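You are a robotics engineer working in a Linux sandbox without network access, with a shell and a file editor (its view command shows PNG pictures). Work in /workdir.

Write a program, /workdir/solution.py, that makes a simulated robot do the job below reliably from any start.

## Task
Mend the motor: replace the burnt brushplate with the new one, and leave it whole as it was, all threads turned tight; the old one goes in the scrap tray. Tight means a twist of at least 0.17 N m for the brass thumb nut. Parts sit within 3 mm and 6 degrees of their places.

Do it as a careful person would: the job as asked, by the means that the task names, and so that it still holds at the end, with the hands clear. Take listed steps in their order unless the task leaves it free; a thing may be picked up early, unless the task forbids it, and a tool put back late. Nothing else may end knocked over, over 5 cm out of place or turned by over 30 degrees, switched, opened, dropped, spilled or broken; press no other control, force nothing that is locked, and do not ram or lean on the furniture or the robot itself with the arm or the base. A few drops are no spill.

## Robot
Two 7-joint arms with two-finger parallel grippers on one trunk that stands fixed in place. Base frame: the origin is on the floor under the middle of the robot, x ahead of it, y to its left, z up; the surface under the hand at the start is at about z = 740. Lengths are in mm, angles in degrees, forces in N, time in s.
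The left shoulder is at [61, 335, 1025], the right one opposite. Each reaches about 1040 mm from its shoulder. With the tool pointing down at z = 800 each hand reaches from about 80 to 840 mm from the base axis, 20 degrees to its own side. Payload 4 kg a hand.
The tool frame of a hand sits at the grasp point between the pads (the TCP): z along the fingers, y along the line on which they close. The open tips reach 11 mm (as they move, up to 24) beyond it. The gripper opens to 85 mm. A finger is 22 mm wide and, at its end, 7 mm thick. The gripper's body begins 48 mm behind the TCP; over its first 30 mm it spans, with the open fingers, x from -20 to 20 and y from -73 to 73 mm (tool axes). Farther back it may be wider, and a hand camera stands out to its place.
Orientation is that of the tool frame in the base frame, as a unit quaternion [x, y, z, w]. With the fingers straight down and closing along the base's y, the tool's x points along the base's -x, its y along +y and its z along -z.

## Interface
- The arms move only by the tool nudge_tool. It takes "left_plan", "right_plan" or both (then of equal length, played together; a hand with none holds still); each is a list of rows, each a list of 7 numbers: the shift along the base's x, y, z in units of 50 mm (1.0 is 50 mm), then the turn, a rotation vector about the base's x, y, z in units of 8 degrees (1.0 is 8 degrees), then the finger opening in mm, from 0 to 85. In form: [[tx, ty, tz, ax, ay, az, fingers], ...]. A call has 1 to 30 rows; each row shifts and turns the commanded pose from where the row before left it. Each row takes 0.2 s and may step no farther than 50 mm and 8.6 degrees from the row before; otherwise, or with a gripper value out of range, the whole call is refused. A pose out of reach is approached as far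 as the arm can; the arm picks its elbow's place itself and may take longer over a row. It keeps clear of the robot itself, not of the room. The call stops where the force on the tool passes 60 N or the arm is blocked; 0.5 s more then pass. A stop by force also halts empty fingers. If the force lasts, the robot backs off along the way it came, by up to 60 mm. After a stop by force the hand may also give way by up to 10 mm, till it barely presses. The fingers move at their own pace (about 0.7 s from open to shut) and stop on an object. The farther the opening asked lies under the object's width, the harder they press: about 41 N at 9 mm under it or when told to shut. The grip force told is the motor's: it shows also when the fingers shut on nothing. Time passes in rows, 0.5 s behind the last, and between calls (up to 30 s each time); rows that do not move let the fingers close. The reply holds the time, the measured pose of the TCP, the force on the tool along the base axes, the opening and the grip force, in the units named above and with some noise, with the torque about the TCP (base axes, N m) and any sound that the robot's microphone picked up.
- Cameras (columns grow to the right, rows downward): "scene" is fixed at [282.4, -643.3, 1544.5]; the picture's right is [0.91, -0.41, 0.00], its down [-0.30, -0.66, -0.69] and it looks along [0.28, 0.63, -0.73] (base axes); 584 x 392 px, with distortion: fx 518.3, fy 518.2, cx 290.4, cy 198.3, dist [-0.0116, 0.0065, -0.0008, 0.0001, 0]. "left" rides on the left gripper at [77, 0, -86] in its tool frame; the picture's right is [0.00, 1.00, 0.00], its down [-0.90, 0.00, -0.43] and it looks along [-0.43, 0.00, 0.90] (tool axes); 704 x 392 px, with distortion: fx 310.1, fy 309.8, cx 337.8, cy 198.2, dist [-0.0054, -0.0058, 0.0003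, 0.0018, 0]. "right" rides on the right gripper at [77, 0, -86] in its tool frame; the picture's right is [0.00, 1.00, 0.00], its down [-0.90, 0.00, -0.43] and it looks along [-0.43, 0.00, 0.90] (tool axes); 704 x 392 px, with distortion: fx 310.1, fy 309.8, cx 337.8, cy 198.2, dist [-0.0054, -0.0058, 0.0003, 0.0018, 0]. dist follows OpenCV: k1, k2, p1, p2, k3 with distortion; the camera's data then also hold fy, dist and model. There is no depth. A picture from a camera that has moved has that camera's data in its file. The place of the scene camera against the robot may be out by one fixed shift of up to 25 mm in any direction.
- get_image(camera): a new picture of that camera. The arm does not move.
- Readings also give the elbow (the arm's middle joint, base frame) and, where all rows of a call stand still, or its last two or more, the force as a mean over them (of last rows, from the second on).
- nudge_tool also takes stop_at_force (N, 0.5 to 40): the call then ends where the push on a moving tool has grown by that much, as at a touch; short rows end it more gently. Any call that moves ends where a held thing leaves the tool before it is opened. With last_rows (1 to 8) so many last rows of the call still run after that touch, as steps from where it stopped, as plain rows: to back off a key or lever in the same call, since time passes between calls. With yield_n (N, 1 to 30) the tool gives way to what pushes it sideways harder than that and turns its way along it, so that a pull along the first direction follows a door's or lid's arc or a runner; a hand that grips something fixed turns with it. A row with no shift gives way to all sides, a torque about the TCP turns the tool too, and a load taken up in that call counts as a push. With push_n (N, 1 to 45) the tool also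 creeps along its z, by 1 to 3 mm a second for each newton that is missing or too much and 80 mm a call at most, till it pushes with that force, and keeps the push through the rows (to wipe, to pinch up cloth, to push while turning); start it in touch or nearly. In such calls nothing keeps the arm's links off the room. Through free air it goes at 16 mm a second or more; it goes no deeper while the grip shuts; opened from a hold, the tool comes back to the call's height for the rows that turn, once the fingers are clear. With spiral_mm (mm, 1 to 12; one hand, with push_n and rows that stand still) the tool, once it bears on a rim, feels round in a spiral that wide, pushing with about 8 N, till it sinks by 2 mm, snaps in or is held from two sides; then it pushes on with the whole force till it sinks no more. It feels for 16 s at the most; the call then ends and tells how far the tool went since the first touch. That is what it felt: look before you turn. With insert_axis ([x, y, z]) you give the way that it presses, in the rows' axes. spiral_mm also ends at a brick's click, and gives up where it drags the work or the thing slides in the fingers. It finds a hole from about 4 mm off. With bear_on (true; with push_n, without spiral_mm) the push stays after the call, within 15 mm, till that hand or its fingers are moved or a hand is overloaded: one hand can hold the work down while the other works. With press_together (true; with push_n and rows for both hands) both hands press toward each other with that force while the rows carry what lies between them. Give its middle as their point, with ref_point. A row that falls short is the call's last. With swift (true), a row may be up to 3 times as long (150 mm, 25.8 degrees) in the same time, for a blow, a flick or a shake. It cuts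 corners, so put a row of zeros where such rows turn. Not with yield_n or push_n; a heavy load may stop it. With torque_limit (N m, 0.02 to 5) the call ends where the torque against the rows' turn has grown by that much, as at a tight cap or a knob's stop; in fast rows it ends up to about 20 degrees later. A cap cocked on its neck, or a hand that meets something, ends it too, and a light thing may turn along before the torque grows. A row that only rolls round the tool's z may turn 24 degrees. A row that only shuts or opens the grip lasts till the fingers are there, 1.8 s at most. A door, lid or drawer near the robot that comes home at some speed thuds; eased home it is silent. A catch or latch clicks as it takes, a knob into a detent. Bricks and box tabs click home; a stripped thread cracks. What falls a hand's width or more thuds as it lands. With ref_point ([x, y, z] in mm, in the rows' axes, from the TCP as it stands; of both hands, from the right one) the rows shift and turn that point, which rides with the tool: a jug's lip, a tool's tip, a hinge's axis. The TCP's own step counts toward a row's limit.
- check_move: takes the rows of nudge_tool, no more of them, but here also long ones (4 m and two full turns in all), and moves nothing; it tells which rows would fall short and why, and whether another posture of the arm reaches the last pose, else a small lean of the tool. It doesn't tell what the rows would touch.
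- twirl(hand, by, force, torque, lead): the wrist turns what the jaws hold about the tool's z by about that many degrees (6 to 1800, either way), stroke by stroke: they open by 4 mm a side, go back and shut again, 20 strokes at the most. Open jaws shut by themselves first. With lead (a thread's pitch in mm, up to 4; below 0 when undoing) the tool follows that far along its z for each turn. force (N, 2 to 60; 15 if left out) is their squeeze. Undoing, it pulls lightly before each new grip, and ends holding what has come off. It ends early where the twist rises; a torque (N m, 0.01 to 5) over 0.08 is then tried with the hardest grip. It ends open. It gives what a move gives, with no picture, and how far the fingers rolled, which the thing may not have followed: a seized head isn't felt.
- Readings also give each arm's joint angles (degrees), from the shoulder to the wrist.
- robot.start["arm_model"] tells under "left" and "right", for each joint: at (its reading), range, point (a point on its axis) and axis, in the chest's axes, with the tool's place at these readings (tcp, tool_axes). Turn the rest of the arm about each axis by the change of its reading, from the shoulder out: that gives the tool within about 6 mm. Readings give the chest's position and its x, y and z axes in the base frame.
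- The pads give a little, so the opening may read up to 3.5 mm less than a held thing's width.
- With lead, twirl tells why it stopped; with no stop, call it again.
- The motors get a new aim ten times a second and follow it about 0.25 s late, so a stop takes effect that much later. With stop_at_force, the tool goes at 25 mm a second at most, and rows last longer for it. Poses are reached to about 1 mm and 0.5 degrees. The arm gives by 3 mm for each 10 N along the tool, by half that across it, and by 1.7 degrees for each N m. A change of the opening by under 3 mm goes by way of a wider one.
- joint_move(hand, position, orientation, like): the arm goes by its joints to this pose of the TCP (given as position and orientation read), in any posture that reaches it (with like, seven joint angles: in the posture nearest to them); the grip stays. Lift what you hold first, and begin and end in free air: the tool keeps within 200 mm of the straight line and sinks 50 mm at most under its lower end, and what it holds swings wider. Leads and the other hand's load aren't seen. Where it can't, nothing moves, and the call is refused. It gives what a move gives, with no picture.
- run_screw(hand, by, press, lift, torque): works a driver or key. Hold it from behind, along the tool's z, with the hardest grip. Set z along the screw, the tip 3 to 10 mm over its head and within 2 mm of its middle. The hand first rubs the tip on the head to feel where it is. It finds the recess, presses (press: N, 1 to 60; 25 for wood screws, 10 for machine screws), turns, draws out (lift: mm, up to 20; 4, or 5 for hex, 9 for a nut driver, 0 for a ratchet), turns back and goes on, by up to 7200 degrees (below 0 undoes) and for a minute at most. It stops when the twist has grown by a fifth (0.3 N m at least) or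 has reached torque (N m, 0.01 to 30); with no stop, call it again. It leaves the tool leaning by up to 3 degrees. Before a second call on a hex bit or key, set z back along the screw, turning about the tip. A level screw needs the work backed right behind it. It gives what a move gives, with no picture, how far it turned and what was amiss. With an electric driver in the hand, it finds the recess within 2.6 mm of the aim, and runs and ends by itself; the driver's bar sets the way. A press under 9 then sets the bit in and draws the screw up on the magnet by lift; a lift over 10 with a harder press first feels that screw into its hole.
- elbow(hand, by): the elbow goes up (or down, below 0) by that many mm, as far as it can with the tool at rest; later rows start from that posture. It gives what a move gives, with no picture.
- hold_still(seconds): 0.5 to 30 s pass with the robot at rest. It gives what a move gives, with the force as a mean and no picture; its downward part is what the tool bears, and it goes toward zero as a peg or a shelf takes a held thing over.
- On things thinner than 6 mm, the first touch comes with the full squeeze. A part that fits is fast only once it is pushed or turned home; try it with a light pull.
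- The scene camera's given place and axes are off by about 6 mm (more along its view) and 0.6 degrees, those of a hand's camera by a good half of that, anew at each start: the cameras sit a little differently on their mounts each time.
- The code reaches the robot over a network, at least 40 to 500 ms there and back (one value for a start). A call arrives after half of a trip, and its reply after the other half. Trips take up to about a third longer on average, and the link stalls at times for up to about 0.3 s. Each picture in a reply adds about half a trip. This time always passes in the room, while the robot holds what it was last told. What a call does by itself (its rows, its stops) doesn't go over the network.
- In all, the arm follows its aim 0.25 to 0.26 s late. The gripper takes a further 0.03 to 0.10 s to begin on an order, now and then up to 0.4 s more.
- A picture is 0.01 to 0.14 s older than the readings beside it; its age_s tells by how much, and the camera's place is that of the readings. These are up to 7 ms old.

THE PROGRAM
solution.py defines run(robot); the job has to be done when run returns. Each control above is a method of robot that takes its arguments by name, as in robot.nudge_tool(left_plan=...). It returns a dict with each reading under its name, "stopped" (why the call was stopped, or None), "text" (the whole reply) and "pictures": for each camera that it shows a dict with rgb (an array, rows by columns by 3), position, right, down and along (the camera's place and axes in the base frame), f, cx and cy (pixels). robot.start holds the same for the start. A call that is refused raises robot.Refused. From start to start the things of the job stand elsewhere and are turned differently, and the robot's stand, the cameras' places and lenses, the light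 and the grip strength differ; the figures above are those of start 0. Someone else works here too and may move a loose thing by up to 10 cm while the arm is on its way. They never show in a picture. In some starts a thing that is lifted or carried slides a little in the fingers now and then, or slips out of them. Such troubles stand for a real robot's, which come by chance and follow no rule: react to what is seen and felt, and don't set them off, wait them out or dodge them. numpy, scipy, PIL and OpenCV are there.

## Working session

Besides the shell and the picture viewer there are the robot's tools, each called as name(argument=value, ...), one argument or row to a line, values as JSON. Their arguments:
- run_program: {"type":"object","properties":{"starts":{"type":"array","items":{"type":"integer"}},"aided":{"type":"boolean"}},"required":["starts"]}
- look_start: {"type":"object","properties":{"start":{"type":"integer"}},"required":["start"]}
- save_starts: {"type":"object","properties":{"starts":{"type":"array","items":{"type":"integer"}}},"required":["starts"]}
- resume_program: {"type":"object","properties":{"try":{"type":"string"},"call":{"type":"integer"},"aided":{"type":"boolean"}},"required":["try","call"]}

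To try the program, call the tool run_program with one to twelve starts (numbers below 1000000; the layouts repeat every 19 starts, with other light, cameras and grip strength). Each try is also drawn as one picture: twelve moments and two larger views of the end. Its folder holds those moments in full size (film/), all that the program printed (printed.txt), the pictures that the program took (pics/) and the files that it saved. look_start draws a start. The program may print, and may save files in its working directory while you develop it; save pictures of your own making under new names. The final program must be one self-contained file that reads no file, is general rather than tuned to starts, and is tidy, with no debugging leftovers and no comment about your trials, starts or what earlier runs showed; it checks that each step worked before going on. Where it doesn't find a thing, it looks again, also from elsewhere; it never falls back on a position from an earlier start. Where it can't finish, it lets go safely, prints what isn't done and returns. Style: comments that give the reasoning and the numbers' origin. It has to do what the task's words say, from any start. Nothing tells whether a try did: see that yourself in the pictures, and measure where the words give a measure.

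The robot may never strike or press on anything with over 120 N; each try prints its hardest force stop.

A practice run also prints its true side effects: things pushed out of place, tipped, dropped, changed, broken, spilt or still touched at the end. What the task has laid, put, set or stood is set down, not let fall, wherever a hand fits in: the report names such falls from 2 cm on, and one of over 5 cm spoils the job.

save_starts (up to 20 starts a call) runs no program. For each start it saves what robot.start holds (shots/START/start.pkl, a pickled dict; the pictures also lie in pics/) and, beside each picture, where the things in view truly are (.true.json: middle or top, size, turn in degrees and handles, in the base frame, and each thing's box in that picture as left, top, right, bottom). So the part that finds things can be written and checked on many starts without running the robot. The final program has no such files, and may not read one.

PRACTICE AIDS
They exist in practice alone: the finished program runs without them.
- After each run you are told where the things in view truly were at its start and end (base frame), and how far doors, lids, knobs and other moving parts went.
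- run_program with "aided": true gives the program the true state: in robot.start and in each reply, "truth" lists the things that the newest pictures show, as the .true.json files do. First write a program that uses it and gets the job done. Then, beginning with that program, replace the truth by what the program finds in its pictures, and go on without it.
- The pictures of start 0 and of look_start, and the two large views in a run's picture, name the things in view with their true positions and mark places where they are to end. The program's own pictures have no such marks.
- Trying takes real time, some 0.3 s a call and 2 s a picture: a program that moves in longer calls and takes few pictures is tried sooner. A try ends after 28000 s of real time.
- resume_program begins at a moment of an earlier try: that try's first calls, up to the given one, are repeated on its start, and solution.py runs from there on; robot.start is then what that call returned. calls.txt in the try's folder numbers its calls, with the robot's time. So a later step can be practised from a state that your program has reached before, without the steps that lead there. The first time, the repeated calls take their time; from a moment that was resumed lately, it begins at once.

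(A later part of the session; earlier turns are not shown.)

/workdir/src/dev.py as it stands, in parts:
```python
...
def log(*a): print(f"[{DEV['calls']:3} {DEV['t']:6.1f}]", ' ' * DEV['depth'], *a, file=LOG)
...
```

```bash
cd /workdir && cat > lg.sh <<'E'
#!/bin/bash
# lg.sh RUN FROM TO : compact log between call numbers
awk -v a=$2 -v b=$3 '{n=$0; sub(/^\[ */,"",n); n=n+0; if (n>=a && n<=b) print}' runs/$1/log.txt | sed -E 's/stopped in row/STOP/; s/\((right|left) hand\): the force on the tool changed by as much as was asked//; s/ J7 [-0-9.]+//; s/\{.stop_at_force.: ([0-9.]+)\}/f\1/; s/ +/ /g' | { if [ "$4" = T ]; then cat; else sed -E 's/ T \[[^]]*\]//'; fi; } | cut -c1-${5:-230}
E
chmod +x lg.sh; ./lg.sh 014_start0 247 352 | grep -v "nudge r 2 .*gap 85"
```

```text
[247 504.7] nudge r 3 f20.0 [518.2 129. 771.4] [ 6.8 0.1 -0.1] F [0.2, -0.3, -0.1] gap 68.2 40.3
[248 506.6] nudge r 5 [519.2 130.1 909.4] [ 6.8 -0. -0.2] F [0.3, 0.3, -1.9] gap 68.2 40.6
[248 506.6] > thread new brushplate
[249 508.9] nudge r 7 [635.5 -51.5 911.1] [-44.7 -0.2 -0.1] F [0.8, 0.6, -0.5] gap 68.2 40.8
[250 510.2] nudge r 2 [634.7 -51.3 910.4] [-44.7 -0.1 -0.1] F [-0.5, 0.7, -0.9] gap 68.2 40.5
[250 510.2] > measure_hold new brushplate
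[251 510.2] picture measure_hold
[251 510.2] < measure_hold held [ 1. 0.1 22.2] [-45.2 0.1 -0.2] new brushplate: err [-1. 0.4 -0.3] yaw -0.5 tilt 0.2 | true [635.0, -51.0, 896.0] -89.0 0
[252 512.7] nudge r 4 [635.1 -50.3 873.8] [-44.7 -0.1 -0.1] F [0.2, -0.3, -0.3] gap 68.2 40.8
[253 515.2] nudge r 8 f4.0 [635.2 -50.8 864.5] [-45. 0.1 -0.6] F [-0.4, 1.1, -0.4] gap 68.2 40.4
[254 519.1] nudge r 15 f7.0 [635.9 -50.7 837.1] [-45. 0.1 -0.2] F [-1.9, 2.5, 4.5] gap 68.2 40.2
[254 519.1] > release new brushplate
[255 520.8] nudge r 1 [635.9 -50.8 837. ] [-45. 0.1 -0.2] F [0.4, 0.5, 0.6] gap 80.5 0.2
[256 521.9] nudge r 1 [635.9 -50.7 837. ] [-45. 0.1 -0.2] F [-1.1, -0.6, 0.4] gap 80.5 0.0
[257 523.0] nudge r 1 [636.2 -50.6 833.8] [-45. 0.1 -0.2] F [0.9, -0.2, -0.3] gap 80.5 0.1
[258 524.6] nudge r 1 [635.2 -49.3 868. ] [-45. 0. -0.1] F [0.1, -0.2, -0.3] gap 84.7 0.0
[259 524.6] picture install
[259 524.6] > in_seat new brushplate
[259 524.6] < in_seat (True, 'new brushplate: err [-1.1 1.3 0.4] yaw 0.2 tilt 0.0 | true [636.0, -51.0, 822.0] -90.0 0')
[259 524.6] > install insulating disc
[259 524.6] > take insulating disc
[259 524.6] > sight insulating disc
[260 526.7] nudge r 2 [634.2 -49.9 909.5] [-45. 0.1 -0.2] F [-0.6, -0.2, 0.3] gap 84.7 0.0
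[261 529.5] nudge r 6 [404.1 38.2 908.9] [ 0.1 0.1 -0. ] F [0.1, 0.3, 0.7] gap 84.7 0.1
[262 531.6] nudge r 2 [402.9 38.9 908.9] [ 0.1 0.1 -0. ] F [-0.4, 0.0, 0.2] gap 84.7 0.1
[263 532.7] nudge r 1 [405.7 40.1 910.4] [ 0.6 0.1 -0. ] F [0.6, 0.0, 0.2] gap 84.7 0.0
[264 534.5] nudge r 4 [407.8 39.7 801.1] [ 0.5 -0.1 -0.2] F [-0.4, -0.7, -0.7] gap 84.7 0.1
[265 535.8] nudge r 2 [407.9 39.6 801.2] [ 0.5 -0.1 -0.2] F [0.4, 0.4, 0.3] gap 84.7 0.1
[266 536.9] nudge r 1 [404.7 40.4 799.3] [0.2 0. 0.2] F [-0.4, 0.4, 0.0] gap 84.7 0.1
[267 536.9] picture sight
[267 536.9] < sight insulating disc: err [-0.2 0. -0.1] yaw 0.2 tilt 0.0 | true [405.0, 40.0, 745.0] 0.0 0
[267 536.9] > grip insulating disc
[268 539.0] nudge r 2 [403.9 40.5 777.9] [0.2 0. 0.1] F [0.3, -0.8, 0.2] gap 35.7 0.1
[269 540.3] nudge r 2 [404.1 40.6 778.4] [0.2 0.1 0.1] F [0.8, -0.2, 0.5] gap 35.7 0.1
[270 541.8] nudge r 3 f6.0 [403.6 40.6 765.3] [0.2 0. 0.1] F [0.6, 0.3, -0.2] gap 35.7 0.0
[271 543.2] nudge r 1 [404. 40.8 766. ] [0.2 0.1 0.1] F [0.8, 0.0, 1.0] gap 19.8 40.9
[272 544.5] nudge r 2 [404. 40.8 766. ] [0.2 0.1 0.1] F [0.4, -0.3, 1.5] gap 19.8 40.1
[272 544.5] > lift insulating disc
[273 546.0] nudge r 3 f20.0 [403.9 39.7 775.9] [0.2 0.1 0.1] F [-0.1, -0.4, 0.0] gap 19.8 41.2
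[274 548.1] nudge r 5 [404. 40.7 911.7] [0.2 0.1 0.2] F [0.5, 0.0, -0.2] gap 19.8 40.7
[275 549.3] nudge r 2 [403.9 40.6 911.2] [0.2 0.1 0.1] F [-0.6, 0.5, 0.5] gap 19.8 40.8
[275 549.3] > thread insulating disc
[276 552.4] nudge r 11 [633.6 -49.5 909.1] [-89.8 0.1 0.2] F [0.5, -0.3, 0.5] gap 19.8 41.1
[277 553.7] nudge r 2 [633.9 -49.9 909.3] [-89.6 0.2 0.2] F [-0.4, -0.4, -0.1] gap 19.8 40.9
[277 553.7] > measure_hold insulating disc
[278 553.7] picture measure_hold
[278 553.7] < measure_hold held [-1. -0.1 26.1] [-90. -0.1 -0.1] insulating disc: err [-0. -0. -0.8] yaw 0.4 tilt 0.2 | true [634.0, -51.0, 889.0] -90.0 0
[279 556.2] nudge r 4 [633. -49.1 878.2] [-89.6 0.2 0.2] F [0.1, -0.5, 0.0] gap 19.8 40.9
[280 557.5] nudge r 2 [633. -49.1 878.7] [-89.6 0.2 0.2] F [-0.4, 0.7, 0.3] gap 19.8 41.5
[281 560.2] nudge r 8 f4.0 [634.4 -48.6 867.7] [-89.7 0.1 0.6] F [3.3, 1.3, 0.2] gap 19.8 41.2
[282 562.6] nudge r 8 f7.0 [634.2 -48.3 855.8] [-89.6 0.2 0.2] F [-0.9, -0.8, 6.8] gap 19.8 40.9
[282 562.6] > release insulating disc
[283 564.4] nudge r 1 [634.1 -48.3 855.6] [-89.6 0.2 0.2] F [0.6, -0.2, 0.1] gap 35.8 0.1
[284 565.5] nudge r 1 [634.2 -48.3 855.8] [-89.6 0.2 0.2] F [0.2, -0.6, -0.5] gap 35.8 0.0
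[285 566.7] nudge r 2 [634.2 -48.4 864.4] [-89.6 0.2 0.2] F [-1.2, -0.4, -0.1] gap 35.8 0.0
[286 568.3] nudge r 1 [634.4 -50.1 889.5] [-89.6 0.2 0.2] F [0.7, 0.1, -0.3] gap 85.4 0.1
[287 568.3] picture install
[287 568.3] > in_seat insulating disc
[287 568.3] < in_seat (True, 'insulating disc: err [ 0.9 0.3 -0.1] yaw 0.2 tilt 0.0 | true [634.0, -50.0, 835.0] -90.0 0')
[287 568.3] > install cover
[287 568.3] > take cover
[287 568.3] > sight cover
[288 570.1] nudge r 1 [635.2 -49.3 909.8] [-89.7 0.2 0.2] F [0.2, 0.6, 0.4] gap 85.4 0.0
[289 573.2] nudge r 11 [442.8 -91.9 908.5] [0.6 0.1 0.2] F [-1.2, -0.3, -0.3] gap 85.4 0.2
[291 575.6] nudge r 1 [445.5 -89.5 910.2] [ 0.3 -0.1 0.2] F [0.0, 0.7, 0.0] gap 85.4 0.0
[292 577.0] nudge r 3 [446.1 -89.4 828.9] [-0.1 -0.2 -0.2] F [-0.3, 0.4, -0.2] gap 85.4 0.1
[293 577.0] picture sight
[293 577.0] < sight cover: err [-0.3 -0.1 0.4] yaw 0.2 tilt 0.0 | true [445.0, -90.0, 759.0] 0.0 0
[293 577.0] > grip cover
[294 579.3] nudge r 2 [445.9 -88.7 805.1] [-0.1 -0.2 -0.2] F [0.0, -0.7, 0.3] gap 53.8 0.0
[295 580.6] nudge r 2 [446. -88.4 805.8] [-0.1 -0.1 -0.2] F [0.5, 0.5, -0.4] gap 53.8 0.0
[296 581.9] nudge r 2 [446. -88.4 805.7] [-0.1 -0.1 -0.2] F [0.6, 0.0, 0.9] gap 53.8 0.1
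[297 583.5] nudge r 4 f6.0 [445.9 -88.2 790.9] [-0.1 -0.2 -0.2] F [0.3, 0.0, 0.3] gap 53.8 0.0
[298 585.0] nudge r 1 [445.9 -88.4 791.2] [-0.1 -0.1 -0.2] F [0.0, -0.9, -0.5] gap 36.2 41.4
[299 586.3] nudge r 2 [446. -88.4 791.2] [-0.1 -0.1 -0.2] F [0.4, -0.3, 0.8] gap 36.2 40.5
[299 586.3] > lift cover
[300 587.8] nudge r 3 f20.0 [446.2 -89.5 801.2] [-0.2 -0.1 -0.2] F [-0.7, -0.5, 8.0] gap 34.5 4.0
[301 589.1] nudge r 4 [446.7 -88.2 824.6] [-0.1 0.3 0.1] F [-1.5, 1.5, 2.4] gap 0.0 32.6 STOP 3 (right hand): the held thing left the tool
[301 589.1] TROUBLE right arm: STOP 3 (right hand): the held thing left the tool; the commanded pose is now the measured one
[301 589.1] TROUBLE right arm: STOP 3 (right hand): the held thing left the tool; the commanded pose is now the measured one
[301 589.1] TROUBLE right arm: STOP 3 (right hand): the held thing left the tool; the commanded pose is now the measured one
[301 589.1] > recover
[302 590.6] nudge r 1 [446.1 -89.3 822. ] [-0.1 0. -0.1] F [-0.2, -0.7, 0.6] gap 30.1 0.0
[303 592.3] nudge r 3 [446.1 -89.5 909. ] [-0.1 0.1 -0.1] F [0.5, 0.6, 0.0] gap 30.1 0.0
[304 593.6] nudge r 2 [446.1 -89.4 908.8] [-0.1 0. -0.1] F [-0.7, -0.3, 1.0] gap 30.1 0.0
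[304 593.6] > install cover
[304 593.6] > take cover
[304 593.6] > sight cover
[305 595.1] nudge r 3 [444.3 -89. 826.4] [ 0.3 -0.1 -0.2] F [0.2, -0.6, 1.4] gap 85.2 0.0
[307 597.5] nudge r 1 [444.3 -91.1 828.9] [ 0.3 -0.1 -0.2] F [0.2, -0.7, -0.2] gap 85.2 0.1
[308 597.5] picture sight
[308 597.5] < sight cover: err [-0.3 0.1 0.4] yaw 0.4 tilt 0.0 | true [445.0, -91.0, 759.0] 0.0 0
[308 597.5] > grip cover
[309 599.7] nudge r 2 [445. -92.7 804.1] [ 0.2 -0. -0.2] F [-0.2, 0.6, -0.1] gap 54.5 0.1
[310 601.0] nudge r 2 [445.2 -92.8 804.1] [ 0.2 -0. -0.1] F [0.2, -0.8, 0.0] gap 54.5 0.1
[311 602.3] nudge r 2 [445.2 -92.8 804. ] [ 0.2 -0. -0.1] F [0.5, 0.6, 0.2] gap 54.5 0.0
[312 604.0] nudge r 4 f6.0 [445. -92.7 789.3] [ 0.2 -0. -0.2] F [-0.7, -0.5, 0.2] gap 54.5 0.1
[313 606.0] nudge r 1 [445.1 -92.6 789.8] [ 0.2 -0. -0.1] F [0.5, 0.9, -0.6] gap 35.9 40.3
[314 607.2] nudge r 2 [445.1 -92.6 789.8] [ 0.2 -0. -0.1] F [0.1, -0.4, 0.6] gap 35.9 40.3
[314 607.2] > lift cover
[315 608.7] nudge r 3 f20.0 [444.6 -92.8 800.1] [ 0.2 -0. -0.1] F [-0.8, 0.5, -2.0] gap 35.9 40.4
[316 610.6] nudge r 4 [445.2 -93.2 909.6] [ 0.1 -0. -0.1] F [0.1, -0.7, -1.6] gap 35.9 40.6
[317 611.9] nudge r 2 [445.3 -92.7 909.9] [ 0.2 -0. -0.1] F [-0.5, -0.2, -2.3] gap 35.9 40.5
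[317 611.9] > thread cover
[318 615.0] nudge r 11 [634.6 -49.4 910. ] [-90.2 -0.1 0.2] F [-0.5, 0.8, -0.6] gap 35.9 40.3
[318 615.0] > measure_hold cover
[319 615.0] picture measure_hold
[319 615.0] < measure_hold held [ 0.5 0. 49.9] [-90.2 0.1 0. ] cover: err [-0.3 1.1 0.6] yaw -0.0 tilt 0.4 | true [635.0, -50.0, 879.0] -90.0 0
[320 617.3] nudge r 3 [635. -51.1 881.8] [-90.2 -0.3 0.2] F [0.5, 0.7, -1.9] gap 35.9 40.4
[321 619.8] nudge r 8 f4.0 [634.4 -51.2 870.3] [-90.2 -0.3 0.2] F [-0.1, -0.2, -1.4] gap 35.9 40.6
[322 621.9] nudge r 6 f7.0 [634.6 -50.8 861.9] [-90. -0.1 0.1] F [0.1, 2.2, 2.7] gap 35.9 40.4
[322 621.9] > release cover
[323 624.2] nudge r 1 [634.5 -50.8 861.8] [-90. 0.1 -0.1] F [-0.6, -0.2, -0.2] gap 54.5 0.0
[324 625.3] nudge r 1 [634.5 -50.8 861.9] [-90. -0.1 -0.1] F [0.4, 0.1, -0.8] gap 54.5 0.0
[325 626.6] nudge r 2 [635.6 -51.6 873.6] [-90. -0.1 0.1] F [0.6, -0.2, 0.6] gap 54.5 0.1
[326 627.9] nudge r 2 [635.5 -51.8 873.2] [-90. -0.1 -0.1] F [-0.6, -0.8, 0.7] gap 54.5 0.0
[327 629.0] nudge r 1 [635.2 -51.8 899.4] [-90. -0.1 -0.1] F [0.4, -0.3, -0.8] gap 85.2 0.0
[329 630.3] picture install
[329 630.3] > in_seat cover
[329 630.3] < in_seat (True, 'cover: err [-0.1 0.3 0.4] yaw 0.2 tilt 0.0 | true [635.0, -50.0, 831.0] -90.0 0')
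[329 630.3] > take right nut
[329 630.3] > sight right nut
[330 632.0] nudge r 1 [634.9 -50.8 909.6] [-90. 0.1 -0.1] F [-0.6, -0.5, -0.4] gap 85.2 0.1
[331 635.1] nudge r 11 [ 543.2 -161.1 909.6] [-3.2 0.2 0.2] F [0.0, -0.7, -0.3] gap 85.2 0.1
[333 638.3] nudge r 4 [ 544.1 -160.8 814.9] [-2.9 -0.2 0.1] F [0.4, 0.0, -0.6] gap 85.2 0.1
[334 638.3] picture sight
[334 638.3] < sight right nut: err [ 0.1 0.5 -0.1] yaw 0.0 tilt 0.0 | true [545.0, -161.0, 753.0] -82.0 0
[334 638.3] > grip right nut
[335 640.8] nudge r 2 [ 543.8 -161.2 794. ] [-2.9 -0.1 0.1] F [0.1, 0.2, 0.9] gap 38.3 0.0
[336 642.0] nudge r 2 [ 543.9 -161.2 794. ] [-2.9 -0.1 0.1] F [0.5, -0.2, -0.2] gap 38.3 0.2
[337 643.7] nudge r 4 f6.0 [ 544.4 -161.2 778.2] [-2.9 -0.2 -0. ] F [-0.7, 0.6, 0.1] gap 38.2 0.0
[338 645.2] nudge r 1 [ 544.6 -161.4 779. ] [-2.9 -0.1 0.1] F [0.8, -0.3, 0.9] gap 24.3 41.0
[339 646.5] nudge r 2 [ 544.6 -161.4 779. ] [-2.9 -0.1 0.1] F [0.7, 0.2, 1.2] gap 24.3 40.7
[339 646.5] > lift right nut
[340 648.0] nudge r 3 f20.0 [ 544.6 -162. 789.3] [-2.9 -0.1 -0. ] F [0.1, -0.8, -0.9] gap 24.3 40.7
[341 649.9] nudge r 5 [ 544. -162.1 908.2] [-3. -0.1 0.1] F [-0.6, -0.2, -0.6] gap 24.3 40.5
[342 651.2] nudge r 2 [ 543.1 -161.8 908. ] [-2.9 -0.1 0.1] F [0.1, -1.1, 0.1] gap 24.3 41.1
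[343 652.3] nudge r 1 [ 545.9 -160.5 909.8] [-2.9 -0.1 0.1] F [0.2, 0.0, -0.2] gap 24.3 40.7
[343 652.3] > screw_on right nut
[343 652.3] > thread right nut
[344 653.9] nudge r 3 [635.1 -87.3 909.7] [16.9 0.1 -0.2] F [0.8, -0.1, -0.1] gap 24.3 40.2
[344 653.9] > measure_hold right nut
[345 653.9] picture measure_hold
[345 653.9] < measure_hold held [-0.8 0. 39.1] [60. 0.2 -0. ] right nut: err [-0.1 0.9 -0.4] yaw 0.0 tilt 0.4 | true [636.0, -88.0, 884.0] -62.0 1
[346 656.0] nudge r 2 [635.7 -87.2 892.3] [16.8 -0. -0.1] F [0.1, 0.3, -0.7] gap 24.3 41.2
[347 657.3] nudge r 2 [635.7 -87.2 893.1] [16.8 0.1 -0.1] F [0.1, -0.1, -0.4] gap 24.3 40.8
[348 660.0] nudge r 8 f4.0 [635. -87.6 885.5] [16.9 -0. -0.1] F [-0.8, -0.5, 0.8] gap 24.3 40.8 STOP 8 
[349 661.1] nudge r 1 [635.9 -87.9 889.3] [16.8 0.1 -0.1] F [-0.4, 0.8, -1.6] gap 24.3 40.8
[349 661.1] > measure_hold right nut
[350 661.1] picture measure_hold
[350 661.1] < measure_hold held [-0.8 0. 39.1] [60. 0.2 -0. ] right nut: err [-0.3 0.3 -0.8] yaw 0.0 tilt 0.3 | true [637.0, -88.0, 864.0] -62.0 1
[351 662.9] nudge r 1 [635.9 -87.9 892.6] [16.8 0.1 -0.1] F [0.3, -0.2, -0.4] gap 24.3 40.5
[352 664.2] nudge r 2 [635.9 -88. 892.3] [16.8 0.1 -0.1] F [-0.1, -1.2, -0.8] gap 24.3 41.3
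```

```bash
cd /workdir && ./lg.sh 014_start0 352 388 T 400; for s in 0 2 8; do grep -h -B3 -A1 "twirl" runs/014_start$s/log.txt | sed -E 's/ +/ /g' | cut -c1-420; done
```

```text
[352 664.2] nudge r 2 [635.9 -88. 892.3] [16.8 0.1 -0.1] F [-0.1, -1.2, -0.8] T [0.02, 0.0, 0.0] gap 24.3 41.3
[353 666.6] nudge r 8 f4.0 [634.9 -88. 885.4] [16.9 -0. -0.1] F [-0.6, -0.4, 0.0] T [0.01, 0.0, 0.0] gap 24.3 40.5 STOP 7 
[354 667.7] nudge r 1 [635.6 -88.3 889. ] [16.8 0.1 -0.1] F [-0.1, -0.4, 0.8] T [-0.02, -0.01, 0.02] gap 24.3 41.1
[355 668.8] nudge r 1 [636.6 -87.7 892.1] [16.9 0.1 -0.1] F [-0.3, 0.8, 0.3] T [-0.04, -0.04, 0.0] gap 24.3 40.6
[356 671.2] nudge r 8 f4.0 [636. -88. 886.4] [16.9 -0. -0.1] F [-1.6, 0.0, 0.7] T [0.01, 0.06, 0.06] gap 24.3 40.9 STOP 7 
[357 672.2] nudge r 1 [636.7 -87.9 891.3] [16.8 0.1 -0.1] F [-0.4, 0.4, -1.1] T [0.03, 0.0, 0.0] gap 24.3 40.8
[358 673.3] nudge r 1 [635.3 -87. 891.8] [16.8 0.1 -0.1] F [-0.3, -0.6, -0.6] T [0.03, -0.03, 0.04] gap 24.3 40.3
[359 676.0] nudge r 8 f4.0 [634.4 -87.9 882. ] [16.8 -0.1 -0.2] F [-0.9, -2.1, 0.3] T [0.01, 0.08, 0.03] gap 24.3 40.7 STOP 8 
[360 677.6] nudge r 2 f7.0 [634.4 -87.8 882. ] [16.8 -0.1 -0.2] F [-2.4, -2.3, 0.9] T [0.06, 0.05, 0.02] gap 24.3 41.2 STOP 2 
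[361 683.7] nudge r 16 {'torque_limit': 0.22} [634.8 -88.4 881.3] [64.7 0.1 0.1] F [-5.0, -3.0, 1.9] T [-0.04, -0.05, -0.01] gap 24.3 40.8
[362 685.6] nudge r 1 [634.8 -88.4 881.4] [64.6 0.1 0.1] F [0.5, 0.2, 0.1] T [0.0, 0.04, -0.03] gap 38.6 0.0
[363 692.2] nudge r 14 [636.4 -87.2 881.3] [17.1 -0.1 -0.1] F [-1.5, -1.1, 0.3] T [0.01, 0.0, 0.02] gap 25.0 40.7
[364 698.2] nudge r 15 {'torque_limit': 0.22} [635.7 -86.4 880.4] [64.9 -0.1 -0.1] F [-0.4, -0.9, 2.6] T [0.05, -0.03, -0.02] gap 25.0 41.0
[365 699.7] nudge r 1 [635.5 -86.4 879.4] [65. -0.1 -0.1] F [0.1, -0.1, 0.6] T [0.03, -0.04, 0.01] gap 38.0 0.2
[366 706.3] nudge r 14 [635.9 -87.4 880.9] [17.2 -0. -0.2] F [-0.1, -1.2, 0.0] T [-0.05, 0.01, 0.01] gap 24.4 40.8
[367 712.3] nudge r 15 {'torque_limit': 0.22} [635.5 -87. 880. ] [64.8 -0. 0. ] F [-3.7, -3.7, 0.5] T [0.05, 0.07, 0.03] gap 24.4 41.0
[368 714.4] nudge r 1 [635.6 -86.8 880.1] [64.4 0.1 -0.1] F [0.0, -0.2, -0.6] T [0.01, 0.01, 0.04] gap 38.3 0.0
[369 721.1] nudge r 14 [635.4 -87.4 878.4] [16.9 0.1 -0. ] F [-1.7, -1.5, 1.0] T [-0.04, 0.01, -0.02] gap 25.0 40.4
[370 727.0] nudge r 15 {'torque_limit': 0.22} [635.2 -87.4 877.5] [64.8 0.1 -0.1] F [-6.0, -3.6, -0.6] T [-0.05, 0.02, 0.0] gap 25.0 41.2
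[371 729.2] nudge r 1 [635.3 -87.3 877.7] [64.7 0.1 -0.1] F [-0.2, 0.0, 0.8] T [0.01, 0.02, 0.01] gap 38.9 0.0
[372 735.8] nudge r 14 [636.7 -87.1 877.4] [17.2 0.1 0.1] F [0.3, -0.1, -0.8] T [0.0, -0.02, 0.01] gap 24.7 40.6
[373 741.8] nudge r 15 {'torque_limit': 0.22} [635.8 -86.2 876.4] [64.9 0.2 -0.1] F [1.6, 1.9, 1.7] T [0.14, -0.05, -0.02] gap 24.7 40.7
[374 743.1] nudge r 1 [635.3 -87.1 875.2] [64.9 0.3 -0. ] F [0.2, -0.4, -0.5] T [-0.01, 0.0, 0.01] gap 38.3 0.1
[375 749.7] nudge r 14 [636.2 -87.4 875.5] [17.2 -0. -0.2] F [2.6, 0.9, -0.7] T [-0.06, -0.03, -0.02] gap 24.7 41.0
[376 755.7] nudge r 15 {'torque_limit': 0.22} [635.5 -87. 874.7] [64.7 -0. 0.2] F [-3.4, -2.8, -0.1] T [-0.08, 0.0, 0.03] gap 24.4 40.9
[377 757.0] nudge r 1 [636.3 -86.9 874.3] [65.3 0.1 0.1] F [-0.4, 0.1, -0.1] T [-0.01, 0.02, 0.01] gap 38.5 0.0
[378 763.6] nudge r 14 [635.9 -87.5 874.8] [17. 0.5 -0.1] F [-0.1, -2.8, 1.3] T [-0.02, -0.01, 0.07] gap 24.7 41.0
[379 771.1] nudge r 15 {'torque_limit': 0.22} [635.3 -87. 874.1] [65.8 -0. 0. ] F [-1.1, 0.1, 1.6] T [-0.14, 0.03, -0.08] gap 24.7 40.6 STOP 15 (right hand): the torque grew by the amount asked
[379 771.1] > tighten right nut
[380 772.4] nudge r 1 [635.3 -87.1 874.1] [66.4 0.2 0. ] F [-0.9, -0.8, 0.1] T [0.0, 0.0, 0.02] gap 38.2 0.0
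[381 777.0] nudge r 10 [635.1 -88.7 875.9] [-83.2 0.2 -0. ] F [-0.3, -0.8, 0.2] T [0.04, 0.1, 0.01] gap 24.7 40.9
[382 790.1] twirl r 0 {'hand': 'right', 'by': 90, 'force': 40, 'torque': 0.3, 'lead': 1.0} [634.8 -88.8 876. ] [-98.8 0.2 0.1] F [-0.6, -0.2, 0.5] T [0.01, -0.05, 0.01] gap 37.5 0.0 fingers rolled: 12.0 strokes: 2 stopped: the twist at the wrist rose to the torque asked for
[382 790.1] > release right nut
[383 791.2] nudge r 1 [634.8 -88.8 876. ] [-98.8 0.2 0.1] F [0.5, 0.0, -0.1] T [0.02, -0.04, 0.02] gap 37.5 0.1
[384 792.3] nudge r 1 [634.8 -88.8 876. ] [-98.8 0.2 0.1] F [-0.9, 0.1, 0.1] T [0.0, 0.01, 0.02] gap 37.5 0.1
[385 793.6] nudge r 2 [635.5 -88.9 891.4] [-98.8 0.2 0.1] F [-0.2, -0.1, -0.2] T [0.03, 0.01, -0.02] gap 37.5 0.1
[385 793.6] > take left nut
[385 793.6] > sight left nut
[386 794.7] nudge r 1 [635.2 -89.2 910.3] [-98.9 0.2 0.1] F [-0.6, 0.2, 0.3] T [0.02, 0.02, -0.01] gap 37.5 0.0
[387 798.0] nudge r 12 [505.3 10.1 910.6] [-2.8 0.3 0.1] F [-0.1, -0.6, -0.1] T [0.01, 0.01, -0.01] gap 85.2 0.0
[388 799.6] nudge r 4 [504.3 11.4 816.2] [-2.9 0.1 0. ] F [0.0, 0.2, -0.1] T [-0.01, 0.02, -0.02] gap 85.2 0.0
[379 771.1] > tighten right nut
[380 772.4] nudge r 1 [635.3 -87.1 874.1] [66.4 0.2 0. ] F [-0.9, -0.8, 0.1] T [0.0, 0.0, 0.02] gap 38.2 0.0 J7 -109.1
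[381 777.0] nudge r 10 [635.1 -88.7 875.9] [-83.2 0.2 -0. ] F [-0.3, -0.8, 0.2] T [0.04, 0.1, 0.01] gap 24.7 40.9 J7 49.4
[382 790.1] twirl r 0 {'hand': 'right', 'by': 90, 'force': 40, 'torque': 0.3, 'lead': 1.0} [634.8 -88.8 876. ] [-98.8 0.2 0.1] F [-0.6, -0.2, 0.5] T [0.01, -0.05, 0.01] gap 37.5 0.0 J7 35.1 fingers rolled: 12.0 strokes: 2 stopped: the twist at the wrist rose to the torque asked for
[382 790.1] > release right nut
--
[421 912.9] > tighten left nut
[422 914.2] nudge r 1 [635.4 -10.5 873.8] [72.8 0.4 -0. ] F [0.2, -1.0, 0.2] T [0.03, -0.01, 0.03] gap 38.2 0.1 J7 -117.2
[423 919.3] nudge r 10 [635. -11.9 875.8] [-76.8 -0.1 -0.1] F [-0.3, -0.7, 2.1] T [0.05, -0.08, 0.04] gap 25.1 40.9 J7 57.0
[424 932.8] twirl r 0 {'hand': 'right', 'by': 90, 'force': 40, 'torque': 0.3, 'lead': 1.0} [635.2 -11.4 875.6] [-104.5 -0.2 -0.1] F [0.9, -0.2, 0.1] T [0.0, -0.01, -0.03] gap 37.0 0.0 J7 31.1 fingers rolled: 21.0 strokes: 2 stopped: the twist at the wrist rose to the torque asked for
[424 932.8] > release left nut
[369 758.5] > tighten right nut
[370 759.7] nudge l 1 [636.2 12.8 873.3] [35.4 0.9 0.7] F [-0.5, -0.1, -0.2] T [-0.04, 0.02, 0.04] gap 38.7 0.1 J7 103.5
[371 763.9] nudge l 8 [634.7 11.8 875.7] [-162.1 -0.1 -0.3] F [1.0, -2.6, 0.0] T [0.02, -0.02, 0.02] gap 24.7 31.8 J7 -29.4
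[372 778.2] twirl l 0 {'hand': 'left', 'by': 90, 'force': 40, 'torque': 0.3, 'lead': 1.0} [635.1 12. 875.2] [-179. -0.1 -0.1] F [-0.2, -1.1, -0.6] T [0.02, -0.06, 0.04] gap 37.5 0.1 J7 -14.5 fingers rolled: 41.0 strokes: 2 stopped: the twist at the wrist rose to the torque asked for
[372 778.2] > release right nut
--
[413 901.9] > tighten left nut
[414 903.1] nudge l 1 [635.7 87.6 873.4] [145.2 -0.6 0. ] F [-0.8, 0.1, 0.6] T [0.02, 0.01, -0.03] gap 38.1 0.1 J7 6.0
[415 905.4] nudge l 4 [634.2 87.3 875.4] [-156.1 0. -0.9] F [0.1, -0.6, -0.2] T [-0.04, 0.0, 0.02] gap 24.7 32.1 J7 -33.3
[416 912.8] twirl l 0 {'hand': 'left', 'by': 90, 'force': 40, 'torque': 0.3, 'lead': 1.0} [634.8 88.7 875.3] [113.9 0.9 0.1] F [-0.1, 0.2, 0.8] T [0.02, 0.02, 0.0] gap 38.0 0.0 J7 43.2 fingers rolled: 90.0 strokes: 2
[416 912.8] > release left nut
[274 571.9] > tighten right nut
[275 572.9] nudge r 1 [685.3 -87.5 874.4] [11.8 -0. -0.2] F [0.3, 0.1, 0.4] T [0.0, 0.01, 0.03] gap 38.2 0.1 J7 150.4
[276 575.9] nudge r 6 [685. -87.2 876.7] [-85.4 0.2 0.1] F [0.9, 1.4, 0.2] T [-0.03, 0.24, 0.01] gap 24.7 33.8 J7 73.4
[277 588.7] twirl r 0 {'hand': 'right', 'by': 90, 'force': 40, 'torque': 0.3, 'lead': 1.0} [685.5 -86.9 876.4] [-108. 0.1 -0.1] F [0.2, -0.3, 0.3] T [-0.01, -0.01, -0.01] gap 37.5 0.1 J7 52.1 fingers rolled: 21.0 strokes: 2 stopped: the twist at the wrist rose to the torque asked for
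[277 588.7] > release right nut
--
[318 713.9] > tighten left nut
[319 714.9] nudge r 1 [685.5 -11.5 874.4] [15.2 0.1 -0.1] F [-0.5, -0.5, 0.0] T [0.01, -0.01, -0.02] gap 38.7 0.2 J7 157.8
[320 717.8] nudge r 5 [685.1 -11.9 876.4] [-79.4 0. 0.2] F [1.4, -0.4, 0.8] T [0.0, -0.18, 0.0] gap 24.4 33.5 J7 75.0
[321 729.6] twirl r 0 {'hand': 'right', 'by': 90, 'force': 40, 'torque': 0.3, 'lead': 1.0} [685. -11.8 876.4] [-81.2 -0.2 0.3] F [0.4, 0.0, 0.3] T [0.04, -0.02, -0.02] gap 37.8 0.1 J7 73.3 fingers rolled: 1.0 strokes: 2 stopped: the twist at the wrist rose to the torque asked for
[321 729.6] > release left nut
```

```bash
cd /workdir && for s in 0 2 8; do ls -l --time-style=full-iso runs/014_start$s | awk '{print $7, $9}' | sed -n '2,8p;$p'; echo; done; head -5 runs/014_start0/calls.txt; ls runs
```

```text
00:00:00.000000000 calls.txt
21:29:03.189272719 film
00:00:00.000000000 film.png
21:28:12.757272262 log.txt
20:59:37.220249289 p007_find_motor.pkl
20:59:43.900059479 p010_measure_motor.pkl
20:59:48.759727345 p013_measure_motor.pkl
20:59:14.733271769 solution.py

00:00:00.000000000 calls.txt
21:29:14.009272817 film
00:00:00.000000000 film.png
21:28:22.513272350 log.txt
20:59:28.284136811 p004_find_motor.pkl
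20:59:33.646137955 p006_measure_motor.pkl
20:59:39.857080068 p009_measure_motor.pkl
20:59:14.792378819 solution.py

00:00:00.000000000 calls.txt
21:24:00.093269971 film
00:00:00.000000000 film.png
21:23:14.969269562 log.txt
20:59:26.398315569 p004_find_motor.pkl
20:59:31.868007551 p006_measure_motor.pkl
20:59:35.158936680 p008_measure_motor.pkl
20:59:14.169783187 solution.py

1 3.4 s nudge_tool
2 5.4 s nudge_tool
3 6.5 s nudge_tool
4 9.4 s nudge_tool
5 11.4 s nudge_tool
002_start0
003_start0
004_start0
005_start0
006_start0
007_start0
008_start0
009_start0
010_start0
011_start0
012_start0
013_start1
013_start10
013_start2
013_start4
013_start8
013_start9
014_start0
014_start2
014_start8
```

```bash
cd /workdir && ./lg.sh 014_start2 386 420 T 300; grep -h "^\[.*< " runs/014_start2/log.txt runs/014_start8/log.txt | sed -E 's/ +/ /g' | cut -c1-200
```

```text
[386 798.3] nudge l 3 f20.0 [526. 140.1 788.5] [11.7 0.3 -0. ] F [0.3, 0.3, -1.1] T [0.0, -0.02, 0.0] gap 24.3 31.4
[387 800.1] nudge l 5 [523.2 138.7 909.2] [11.7 0.3 -0. ] F [0.6, 0.5, -0.8] T [-0.01, -0.01, 0.0] gap 24.3 31.6
[388 801.3] nudge l 2 [523.4 138.8 909.3] [11.7 0.3 -0. ] F [0.4, 0.2, 0.1] T [0.01, -0.02, 0.02] gap 24.3 31.4
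[388 801.3] > screw_on left nut
[388 801.3] > thread left nut
[389 808.1] nudge l 30 [619.4 95.3 909.2] [-97.5 0.2 -0.1] F [0.3, 0.2, -1.0] T [-0.02, -0.01, -0.01] gap 24.3 31.7
[390 809.9] nudge l 5 [633.7 87.2 909.8] [-55.9 -0.1 0.1] F [0.4, 0.2, -0.1] T [0.02, 0.01, -0.04] gap 24.3 31.6
[390 809.9] > measure_hold left nut
[391 809.9] picture measure_hold
[391 809.9] < measure_hold held [ 1. 0.1 39.3] [59.6 -0.2 0.3] left nut: err [-0.7 0.1 0.5] yaw 0.0 tilt 0.4 | true [634.0, 88.0, 883.0] -133.0 1
[392 811.7] nudge l 2 [634.4 86.1 891.9] [-55.5 0.4 -0. ] F [0.3, 0.1, -0.5] T [-0.01, -0.01, 0.0] gap 24.3 32.0
[393 814.2] nudge l 8 f4.0 [634.9 87.9 882.5] [-55.5 0.5 0. ] F [3.4, 1.3, -0.6] T [-0.01, -0.07, 0.02] gap 24.3 32.0 STOP 8 
[394 815.4] nudge l 2 f7.0 [634.9 87.9 882.5] [-55.5 0.5 0. ] F [2.9, 0.8, 3.2] T [0.06, -0.02, -0.03] gap 24.3 32.3
[395 821.3] nudge l 15 {'torque_limit': 0.22} [635.2 88.1 881.2] [-7.7 0.6 0.2] F [-1.2, 3.3, 4.8] T [0.03, -0.09, 0.01] gap 24.2 31.9
[396 822.9] nudge l 1 [635.2 88.1 881.3] [-7.8 0.6 0.2] F [-0.1, 0.0, 0.9] T [0.01, -0.01, 0.04] gap 38.5 0.0
[397 829.4] nudge l 14 [634.8 87.9 880.1] [-55.7 0.1 0.2] F [1.0, 0.5, 0.4] T [-0.02, -0.03, 0.01] gap 24.7 32.2
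[398 835.3] nudge l 15 {'torque_limit': 0.22} [635. 88. 879.2] [-7.6 0.2 0. ] F [-0.3, -0.4, 2.6] T [-0.05, -0.02, -0.04] gap 24.7 31.0
[399 836.5] nudge l 1 [635. 87.9 878.2] [-7.5 0.2 0. ] F [0.1, 0.6, -0.2] T [-0.04, 0.02, 0.0] gap 37.9 0.1
[400 842.9] nudge l 14 [634.6 88.8 878.9] [-55.7 0.3 0.2] F [0.3, 0.1, -0.4] T [0.01, 0.01, 0.05] gap 24.9 31.3
[401 848.9] nudge l 15 {'torque_limit': 0.22} [634.3 88.2 878.1] [-7.7 0.2 -0.1] F [-0.8, -0.8, -0.2] T [-0.03, 0.03, 0.0] gap 24.4 31.8
[402 850.1] nudge l 1 [634.3 88.2 878.2] [-7.7 0.2 0. ] F [0.5, -0.4, -0.6] T [-0.01, 0.04, 0.0] gap 38.4 0.0
[403 856.5] nudge l 14 [634.6 88.8 877.7] [-55.4 -0. -0.2] F [0.1, 0.4, 0.5] T [0.04, 0.0, 0.04] gap 24.6 31.3
[404 862.5] nudge l 15 {'torque_limit': 0.22} [634.2 88.2 876.6] [-8.1 0.1 -0.1] F [-3.6, -1.0, 2.1] T [-0.04, 0.02, -0.01] gap 24.6 32.1
[405 863.8] nudge l 1 [634.7 88.6 875.9] [-7.6 0.1 0. ] F [0.0, -0.6, -0.2] T [-0.03, -0.02, 0.01] gap 38.9 0.2
[406 870.1] nudge l 14 [634.9 88.2 876.5] [-55.4 0.1 0.1] F [-1.1, -0.5, -0.4] T [0.01, -0.03, 0.03] gap 24.9 31.5
[407 876.0] nudge l 15 {'torque_limit': 0.22} [634.8 88. 875.7] [-7.7 0.1 0.1] F [-0.1, 0.2, 0.0] T [0.0, -0.06, 0.0] gap 24.9 31.8
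[408 877.2] nudge l 1 [634.8 88. 875.8] [-7.7 0.2 0.1] F [0.1, 0.4, -0.2] T [0.01, 0.01, 0.0] gap 37.9 0.0
[409 883.7] nudge l 14 [634.8 88.2 875.2] [-55.5 0.3 0. ] F [0.9, -0.6, 0.2] T [0.0, 0.02, -0.02] gap 24.0 32.0
[410 890.3] nudge l 15 {'torque_limit': 0.22} [634.8 88.1 874.4] [-7.8 0.2 -0.1] F [0.1, -0.2, 0.1] T [-0.03, 0.0, -0.02] gap 24.0 31.6
[411 891.5] nudge l 1 [633.8 88.3 873.7] [-7.7 0.2 -0.1] F [0.0, 0.0, 0.6] T [-0.02, 0.01, 0.0] gap 38.6 0.1
[412 897.8] nudge l 14 [634.1 88.8 874. ] [-55.8 0.1 0.1] F [-0.3, 2.5, -0.6] T [0.03, 0.04, 0.04] gap 24.8 32.0
[413 901.9] nudge l 15 {'torque_limit': 0.22} [635.9 87.6 873.6] [145.1 -0.8 1. ] F [0.8, 2.4, 0.7] T [-0.36, 0.11, -0.12] gap 24.8 32.0 STOP 8 (left hand): the torque grew by the amount asked
[413 901.9] > tighten left nut
[414 903.1] nudge l 1 [635.7 87.6 873.4] [145.2 -0.6 0. ] F [-0.8, 0.1, 0.6] T [0.02, 0.01, -0.03] gap 38.1 0.1
[415 905.4] nudge l 4 [634.2 87.3 875.4] [-156.1 0. -0.9] F [0.1, -0.6, -0.2] T [-0.04, 0.0, 0.02] gap 24.7 32.1
[416 912.8] twirl l 0 {'hand': 'left', 'by': 90, 'force': 40, 'torque': 0.3, 'lead': 1.0} [634.8 88.7 875.3] [113.9 0.9 0.1] F [-0.1, 0.2, 0.8] T [0.02, 0.02, 0.0] gap 38.0 0.0 fingers rolled: 90.0 strokes: 2
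[416 912.8] > release left nut
[417 913.8] nudge l 1 [634.8 88.6 875.4] [113.9 0.9 0.1] F [-0.2, -0.5, -0.2] T [0.0, 0.0, -0.04] gap 38.0 0.0
[418 914.8] nudge l 1 [634.8 88.6 875.4] [113.9 0.9 0.1] F [0.0, -0.6, -0.2] T [0.0, 0.0, 0.0] gap 38.0 0.0
[419 915.9] nudge l 2 [634.9 87.6 891.1] [113.9 0.9 0.1] F [0.4, -0.7, 0.6] T [0.04, 0.06, -0.01] gap 38.0 0.0
[420 916.9] nudge l 1 [633.3 88.6 909.5] [113.9 0.9 0.1] F [-0.2, -1.0, -1.3] T [0.01, 0.01, 0.01] gap 38.0 0.0
[ 4 6.5] < find_motor (array([632.8, 46.7, 740. ]), -0.01587524026918175)
[ 19 31.4] < measure_motor ([634.69, 49.71, 739.8], -0.11, [3.3, 1.84, -3.89, 0.07, 0.12, 0.14], 'left')
[ 19 31.4] < list_parts (array([585.8, 246.6, 740. ]), array([ 619.8, -188.3, 744. ]))
[ 51 148.5] < free_spot [524.5 -40.1 739.8]
[ 55 158.7] < measure_hold held [-1.3 -0.2 45.4] [-13.2 0.1 0.4] right nut: err [ 0.7 -0.3 -1.4] yaw 0.0 tilt 0.8 | true [524.0, -39.0, 880.0] -2.0 1
[ 65 172.6] < park right nut: err [ 0. -0.3 -0.2] yaw 0.0 tilt 0.0 | true [524.0, -40.0, 753.0] -2.0 0
[101 285.0] < free_spot [524.9 139.9 739.8]
[103 286.6] < measure_hold held [ 1.2 0.1 43.9] [-7.3 -0. -0. ] left nut: err [-0. -0.3 -1.1] yaw 0.0 tilt 0.3 | true [524.0, 141.0, 879.0] -69.0 1
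[111 298.3] < park left nut: err [-0.2 -0.4 -0.2] yaw 0.0 tilt 0.0 | true [525.0, 140.0, 753.0] -69.0 0
[115 303.2] < in_seat (True, 'cover: err [-0.3 -0.3 0.3] yaw -0.1 tilt 0.0 | true [635.0, 50.0, 831.0] -90.0 0')
[115 303.2] < sight cover: err [-0.3 -0.3 0.3] yaw -0.1 tilt 0.0 | true [635.0, 50.0, 831.0] -90.0 0
[123 315.0] < free_spot [444.7 50.1 739.8]
[127 324.5] < measure_hold held [ 0.4 -0.2 56. ] [-92.1 -0.5 0.2] cover: err [-0.3 0.6 -0.3] yaw -0.0 tilt 0.5 | true [443.0, 49.0, 874.0] 2.0 0
[138 338.9] < park cover: err [-0.2 -0.2 0.3] yaw -0.0 tilt 0.0 | true [446.0, 49.0, 759.0] 5.0 0
[146 349.5] < in_seat (True, 'insulating disc: err [-0.3 -0.3 -0.2] yaw -0.1 tilt 0.0 | true [635.0, 50.0, 835.0] -90.0 0')
[146 349.5] < sight insulating disc: err [-0.3 -0.3 -0.2] yaw -0.1 tilt 0.0 | true [635.0, 50.0, 835.0] -90.0 0
[155 362.1] < free_spot [ 454.4 -109.9 739.8]
[159 367.4] < measure_hold held [-1. 0.2 26. ] [90. -0.2 -0.2] insulating disc: err [-0.3 0.6 -0.4] yaw -0.3 tilt 0.6 | true [456.0, -110.0, 889.0] 180.0 1
[169 381.5] < park insulating disc: err [-0.8 -0.1 -0.2] yaw -0.1 tilt 0.0 | true [456.0, -109.0, 745.0] 180.0 0
[175 389.2] < in_seat (True, 'burnt brushplate: err [-0.3 -0.3 0.3] yaw -0.1 tilt 0.0 | true [635.0, 50.0, 822.0] -90.0 0')
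[175 389.2] < sight burnt brushplate: err [-0.3 -0.3 0.3] yaw -0.1 tilt 0.0 | true [635.0, 50.0, 822.0] -90.0 0
[184 402.2] < free_spot [445. 220.1 739.8]
[187 407.0] < measure_hold held [ 1.7 0.1 21.4] [45.4 0.2 0.2] burnt brushplate: err [-1. 0.2 -0.5] yaw -0.4 tilt 0.4 | true [445.0, 220.0, 895.0] -135.0 0
[195 418.5] < park burnt brushplate: err [-1. -0. 0.3] yaw 0.6 tilt 0.0 | true [447.0, 220.0, 747.0] -135.0 0
[213 452.8] < sight burnt brushplate: err [-0.7 -0.6 0.3] yaw 3.4 tilt 0.0 | true [447.0, 220.0, 747.0] -135.0 0
[224 467.5] < find_tray (array([ 624.8, -188.3, 743.8]), [[624.0, -188.0, 744.0], None])
[226 469.8] < measure_hold held [-1.2 -0.5 21.4] [48.6 0.3 0. ] burnt brushplate: err [-0.7 0.9 -1.1] yaw -0.2 tilt 0.2 | true [627.0, -188.0, 897.0] -138.0 0
[241 493.1] < sight new brushplate: err [-0.1 -0.4 0.3] yaw 0.1 tilt 0.0 | true [591.0, 251.0, 747.0] 69.0 0
[253 512.1] < measure_hold held [ 0.3 0. 28.7] [-134.7 1.1 -1.9] new brushplate: err [0.4 0.4 0.2] yaw -0.4 tilt 1.9 | true [634.0, 48.0, 887.0] -90.0 2
[257 517.4] < measure_hold held [ 0.4 0. 28.7] [-134.7 1.1 -1.9] new brushplate: err [ 0.8 -0.2 0.1] yaw -0.0 tilt 0.3 | true [634.0, 49.0, 860.0] -90.0 1
[268 534.3] < in_seat (True, 'new brushplate: err [-0.3 0.7 0.3] yaw -0.1 tilt 0.0 | true [635.0, 49.0, 822.0] -90.0 0')
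[274 546.4] < sight insulating disc: err [-0.6 -0.1 -0.2] yaw -0.1 tilt 0.0 | true [456.0, -109.0, 745.0] 180.0 0
[285 562.6] < measure_hold held [-0.5 -0.1 26.9] [89.9 0.6 0.3] insulating disc: err [ 0.1 -0.2 -1.4] yaw -5.9 tilt 0.3 | true [634.0, 50.0, 888.0] -84.0 0
[293 574.4] < in_seat (True, 'insulating disc: err [-1.3 -0.3 -0.2] yaw -7.1 tilt 0.0 | true [636.0, 50.0, 835.0] -83.0 0')
[298 581.4] < sight cover: err [-0.1 -0.2 0.3] yaw 0.0 tilt 0.0 | true [446.0, 49.0, 759.0] 5.0 0
[309 601.2] < measure_hold held [-0.2 -0.2 50.3] [-89.9 -0.3 -0.1] cover: err [0.3 0.6 0.1] yaw -0.3 tilt 0.0 | true [634.0, 47.0, 879.0] -90.0 0
[314 607.4] < measure_hold held [-0.2 -0.2 50.3] [-89.9 -0.3 -0.1] cover: err [-0.2 0.4 0. ] yaw -0.2 tilt 0.5 | true [635.0, 48.0, 851.0] -90.0 0
[327 625.0] < in_seat (True, 'cover: err [-0.3 0.7 0.3] yaw -0.1 tilt 0.0 | true [635.0, 49.0, 831.0] -90.0 0')
[335 639.4] < sight right nut: err [ 0.2 -0.3 -0.2] yaw 0.0 tilt 0.0 | true [524.0, -40.0, 753.0] -2.0 0
[347 660.8] < measure_hold held [-0.7 -0.1 39.6] [-0.1 -0.5 0.3] right nut: err [-0.2 0.6 0.3] yaw 0.0 tilt 0.4 | true [636.0, 10.0, 882.0] -77.0 0
[380 790.2] < sight left nut: err [-0.1 -0.4 -0.2] yaw 0.0 tilt 0.0 | true [525.0, 140.0, 753.0] -69.0 0
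[391 809.9] < measure_hold held [ 1. 0.1 39.3] [59.6 -0.2 0.3] left nut: err [-0.7 0.1 0.5] yaw 0.0 tilt 0.4 | true [634.0, 88.0, 883.0] -133.0 1
[ 4 5.3] < find_motor (array([682.1, -53.1, 740. ]), -0.3068368708197084)
[ 18 26.2] < measure_motor ([684.85, -49.61, 740.0], 0.09, [4.33, 1.6, 3.38, 0.07, 0.15, 0.11], 'right')
[ 18 26.2] < list_parts (array([535. , 54.6, 740. ]), array([ 662. , -320.5, 744. ]))
[ 49 132.3] < free_spot [ 575. -139.8 740. ]
[ 51 134.5] < measure_hold held [-0.5 -0.1 44.8] [63.7 -0.2 0.7] right nut: err [ 0.4 0.5 -0.5] yaw 0.0 tilt 0.8 | true [576.0, -140.0, 879.0] -82.0 1
[ 59 145.4] < park right nut: err [ 0.3 -0.2 0. ] yaw 0.0 tilt 0.0 | true [574.0, -139.0, 753.0] -82.0 0
[ 94 265.9] < free_spot [544.9 -59.8 740. ]
[ 96 268.4] < measure_hold held [-1.8 -0.2 44.7] [69.4 1. -2. ] left nut: err [-0.1 -0.3 0.2] yaw 0.0 tilt 2.3 | true [546.0, -60.0, 878.0] -84.0 2
[104 279.5] < park left nut: err [-0.4 -0.3 0. ] yaw 0.0 tilt 0.0 | true [545.0, -60.0, 753.0] -84.0 0
[109 286.6] < in_seat (True, 'cover: err [-0.2 0.4 0.5] yaw 0.1 tilt 0.0 | true [685.0, -50.0, 831.0] -90.0 0')
[109 286.6] < sight cover: err [-0.2 0.4 0.5] yaw 0.1 tilt 0.0 | true [685.0, -50.0, 831.0] -90.0 0
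[117 297.8] < free_spot [ 455. -140. 740.]
[119 300.7] < measure_hold held [-0.3 -0. 49.8] [-90.1 0.1 -0.1] cover: err [ 0.3 -0. 1. ] yaw 0.1 tilt 0.5 | true [455.0, -140.0, 879.0] 0.0 0
[127 310.5] < park cover: err [-0.4 -0. 0.5] yaw 0.0 tilt 0.0 | true [456.0, -139.0, 759.0] 0.0 0
[131 316.0] < in_seat (True, 'insulating disc: err [-0.2 0.4 0. ] yaw 0.1 tilt 0.0 | true [685.0, -50.0, 835.0] -90.0 0')
[131 316.0] < sight insulating disc: err [-0.2 0.4 0. ] yaw 0.1 tilt 0.0 | true [685.0, -50.0, 835.0] -90.0 0
[138 324.4] < free_spot [434.8 -10. 740. ]
[140 327.3] < measure_hold held [-0.2 0. 26. ] [-90.3 0.3 0. ] insulating disc: err [ 0.1 -0.1 -0.7] yaw 0.1 tilt 0.3 | true [435.0, -10.0, 889.0] 0.0 0
[148 337.8] < park insulating disc: err [0.3 0.4 0. ] yaw 0.3 tilt 0.0 | true [435.0, -10.0, 745.0] 0.0 0
[152 342.5] < in_seat (True, 'burnt brushplate: err [-0.2 0.4 0.5] yaw 0.1 tilt 0.0 | true [685.0, -50.0, 822.0] -90.0 0')
[152 342.5] < sight burnt brushplate: err [-0.2 0.4 0.5] yaw 0.1 tilt 0.0 | true [685.0, -50.0, 822.0] -90.0 0
[162 354.7] < find_tray (array([ 665.3, -316.9, 744. ]), [[664.0, -315.0, 744.0], None])
[164 356.6] < measure_hold held [ 0.6 0. 21.7] [-45.1 0.1 -0.3] burnt brushplate: err [-0.5 0. -0.2] yaw 0.3 tilt 0.4 | true [664.0, -316.0, 896.0] -60.0 0
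[175 371.2] < sight new brushplate: err [-0.9 -0.3 0.5] yaw -0.6 tilt 0.0 | true [537.0, 55.0, 747.0] 58.0 0
[184 383.9] < measure_hold held [ 0.2 -0. 21.8] [-135.6 0.2 0.3] new brushplate: err [-0.2 0.6 -0.5] yaw 0.2 tilt 0.1 | true [686.0, -50.0, 896.0] -90.0 0
[192 395.5] < in_seat (True, 'new brushplate: err [-0.2 0.4 0.5] yaw 0.1 tilt 0.0 | true [685.0, -50.0, 822.0] -90.0 0')
[196 402.3] < sight insulating disc: err [0.3 0.5 0. ] yaw 0.3 tilt 0.0 | true [435.0, -10.0, 745.0] 0.0 0
[206 415.4] < measure_hold held [ 0.5 -0.1 26. ] [-90.5 0.2 -0.3] insulating disc: err [-0.1 0.5 -0.2] yaw -0.0 tilt 0.3 | true [686.0, -50.0, 888.0] -90.0 0
[214 425.9] < in_seat (True, 'insulating disc: err [-1.2 0.4 0. ] yaw 1.1 tilt 0.0 | true [686.0, -50.0, 835.0] -91.0 0')
[218 431.0] < sight cover: err [-0.2 -0. 0.5] yaw -0.0 tilt 0.0 | true [456.0, -139.0, 759.0] 0.0 0
[227 442.6] < measure_hold held [ 1.3 0.2 50.1] [-90.2 0.3 -0.3] cover: err [-0.4 -0.4 -0.5] yaw 0.1 tilt 0.4 | true [686.0, -48.0, 879.0] -90.0 0
[235 452.7] < in_seat (True, 'cover: err [-1.2 0.4 0.5] yaw 0.1 tilt 0.0 | true [686.0, -50.0, 831.0] -90.0 0')
[240 459.1] < sight right nut: err [ 0.3 -0.3 0. ] yaw 0.0 tilt 0.0 | true [574.0, -139.0, 753.0] -82.0 0
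[249 469.3] < measure_hold held [ 1.1 0. 38.3] [59.6 -0.4 0. ] right nut: err [-0.1 -0.2 0.4] yaw 0.0 tilt 0.5 | true [684.0, -87.0, 884.0] -63.0 0
[284 596.8] < sight left nut: err [-0.2 -0.1 0. ] yaw 0.0 tilt 0.0 | true [545.0, -60.0, 753.0] -84.0 0
[293 607.1] < measure_hold held [ 0.3 -0.1 39. ] [59.7 -0.2 0. ] left nut: err [ 0. -0.2 -0.1] yaw 0.0 tilt 0.4 | true [683.0, -12.0, 884.0] -59.0 0
```

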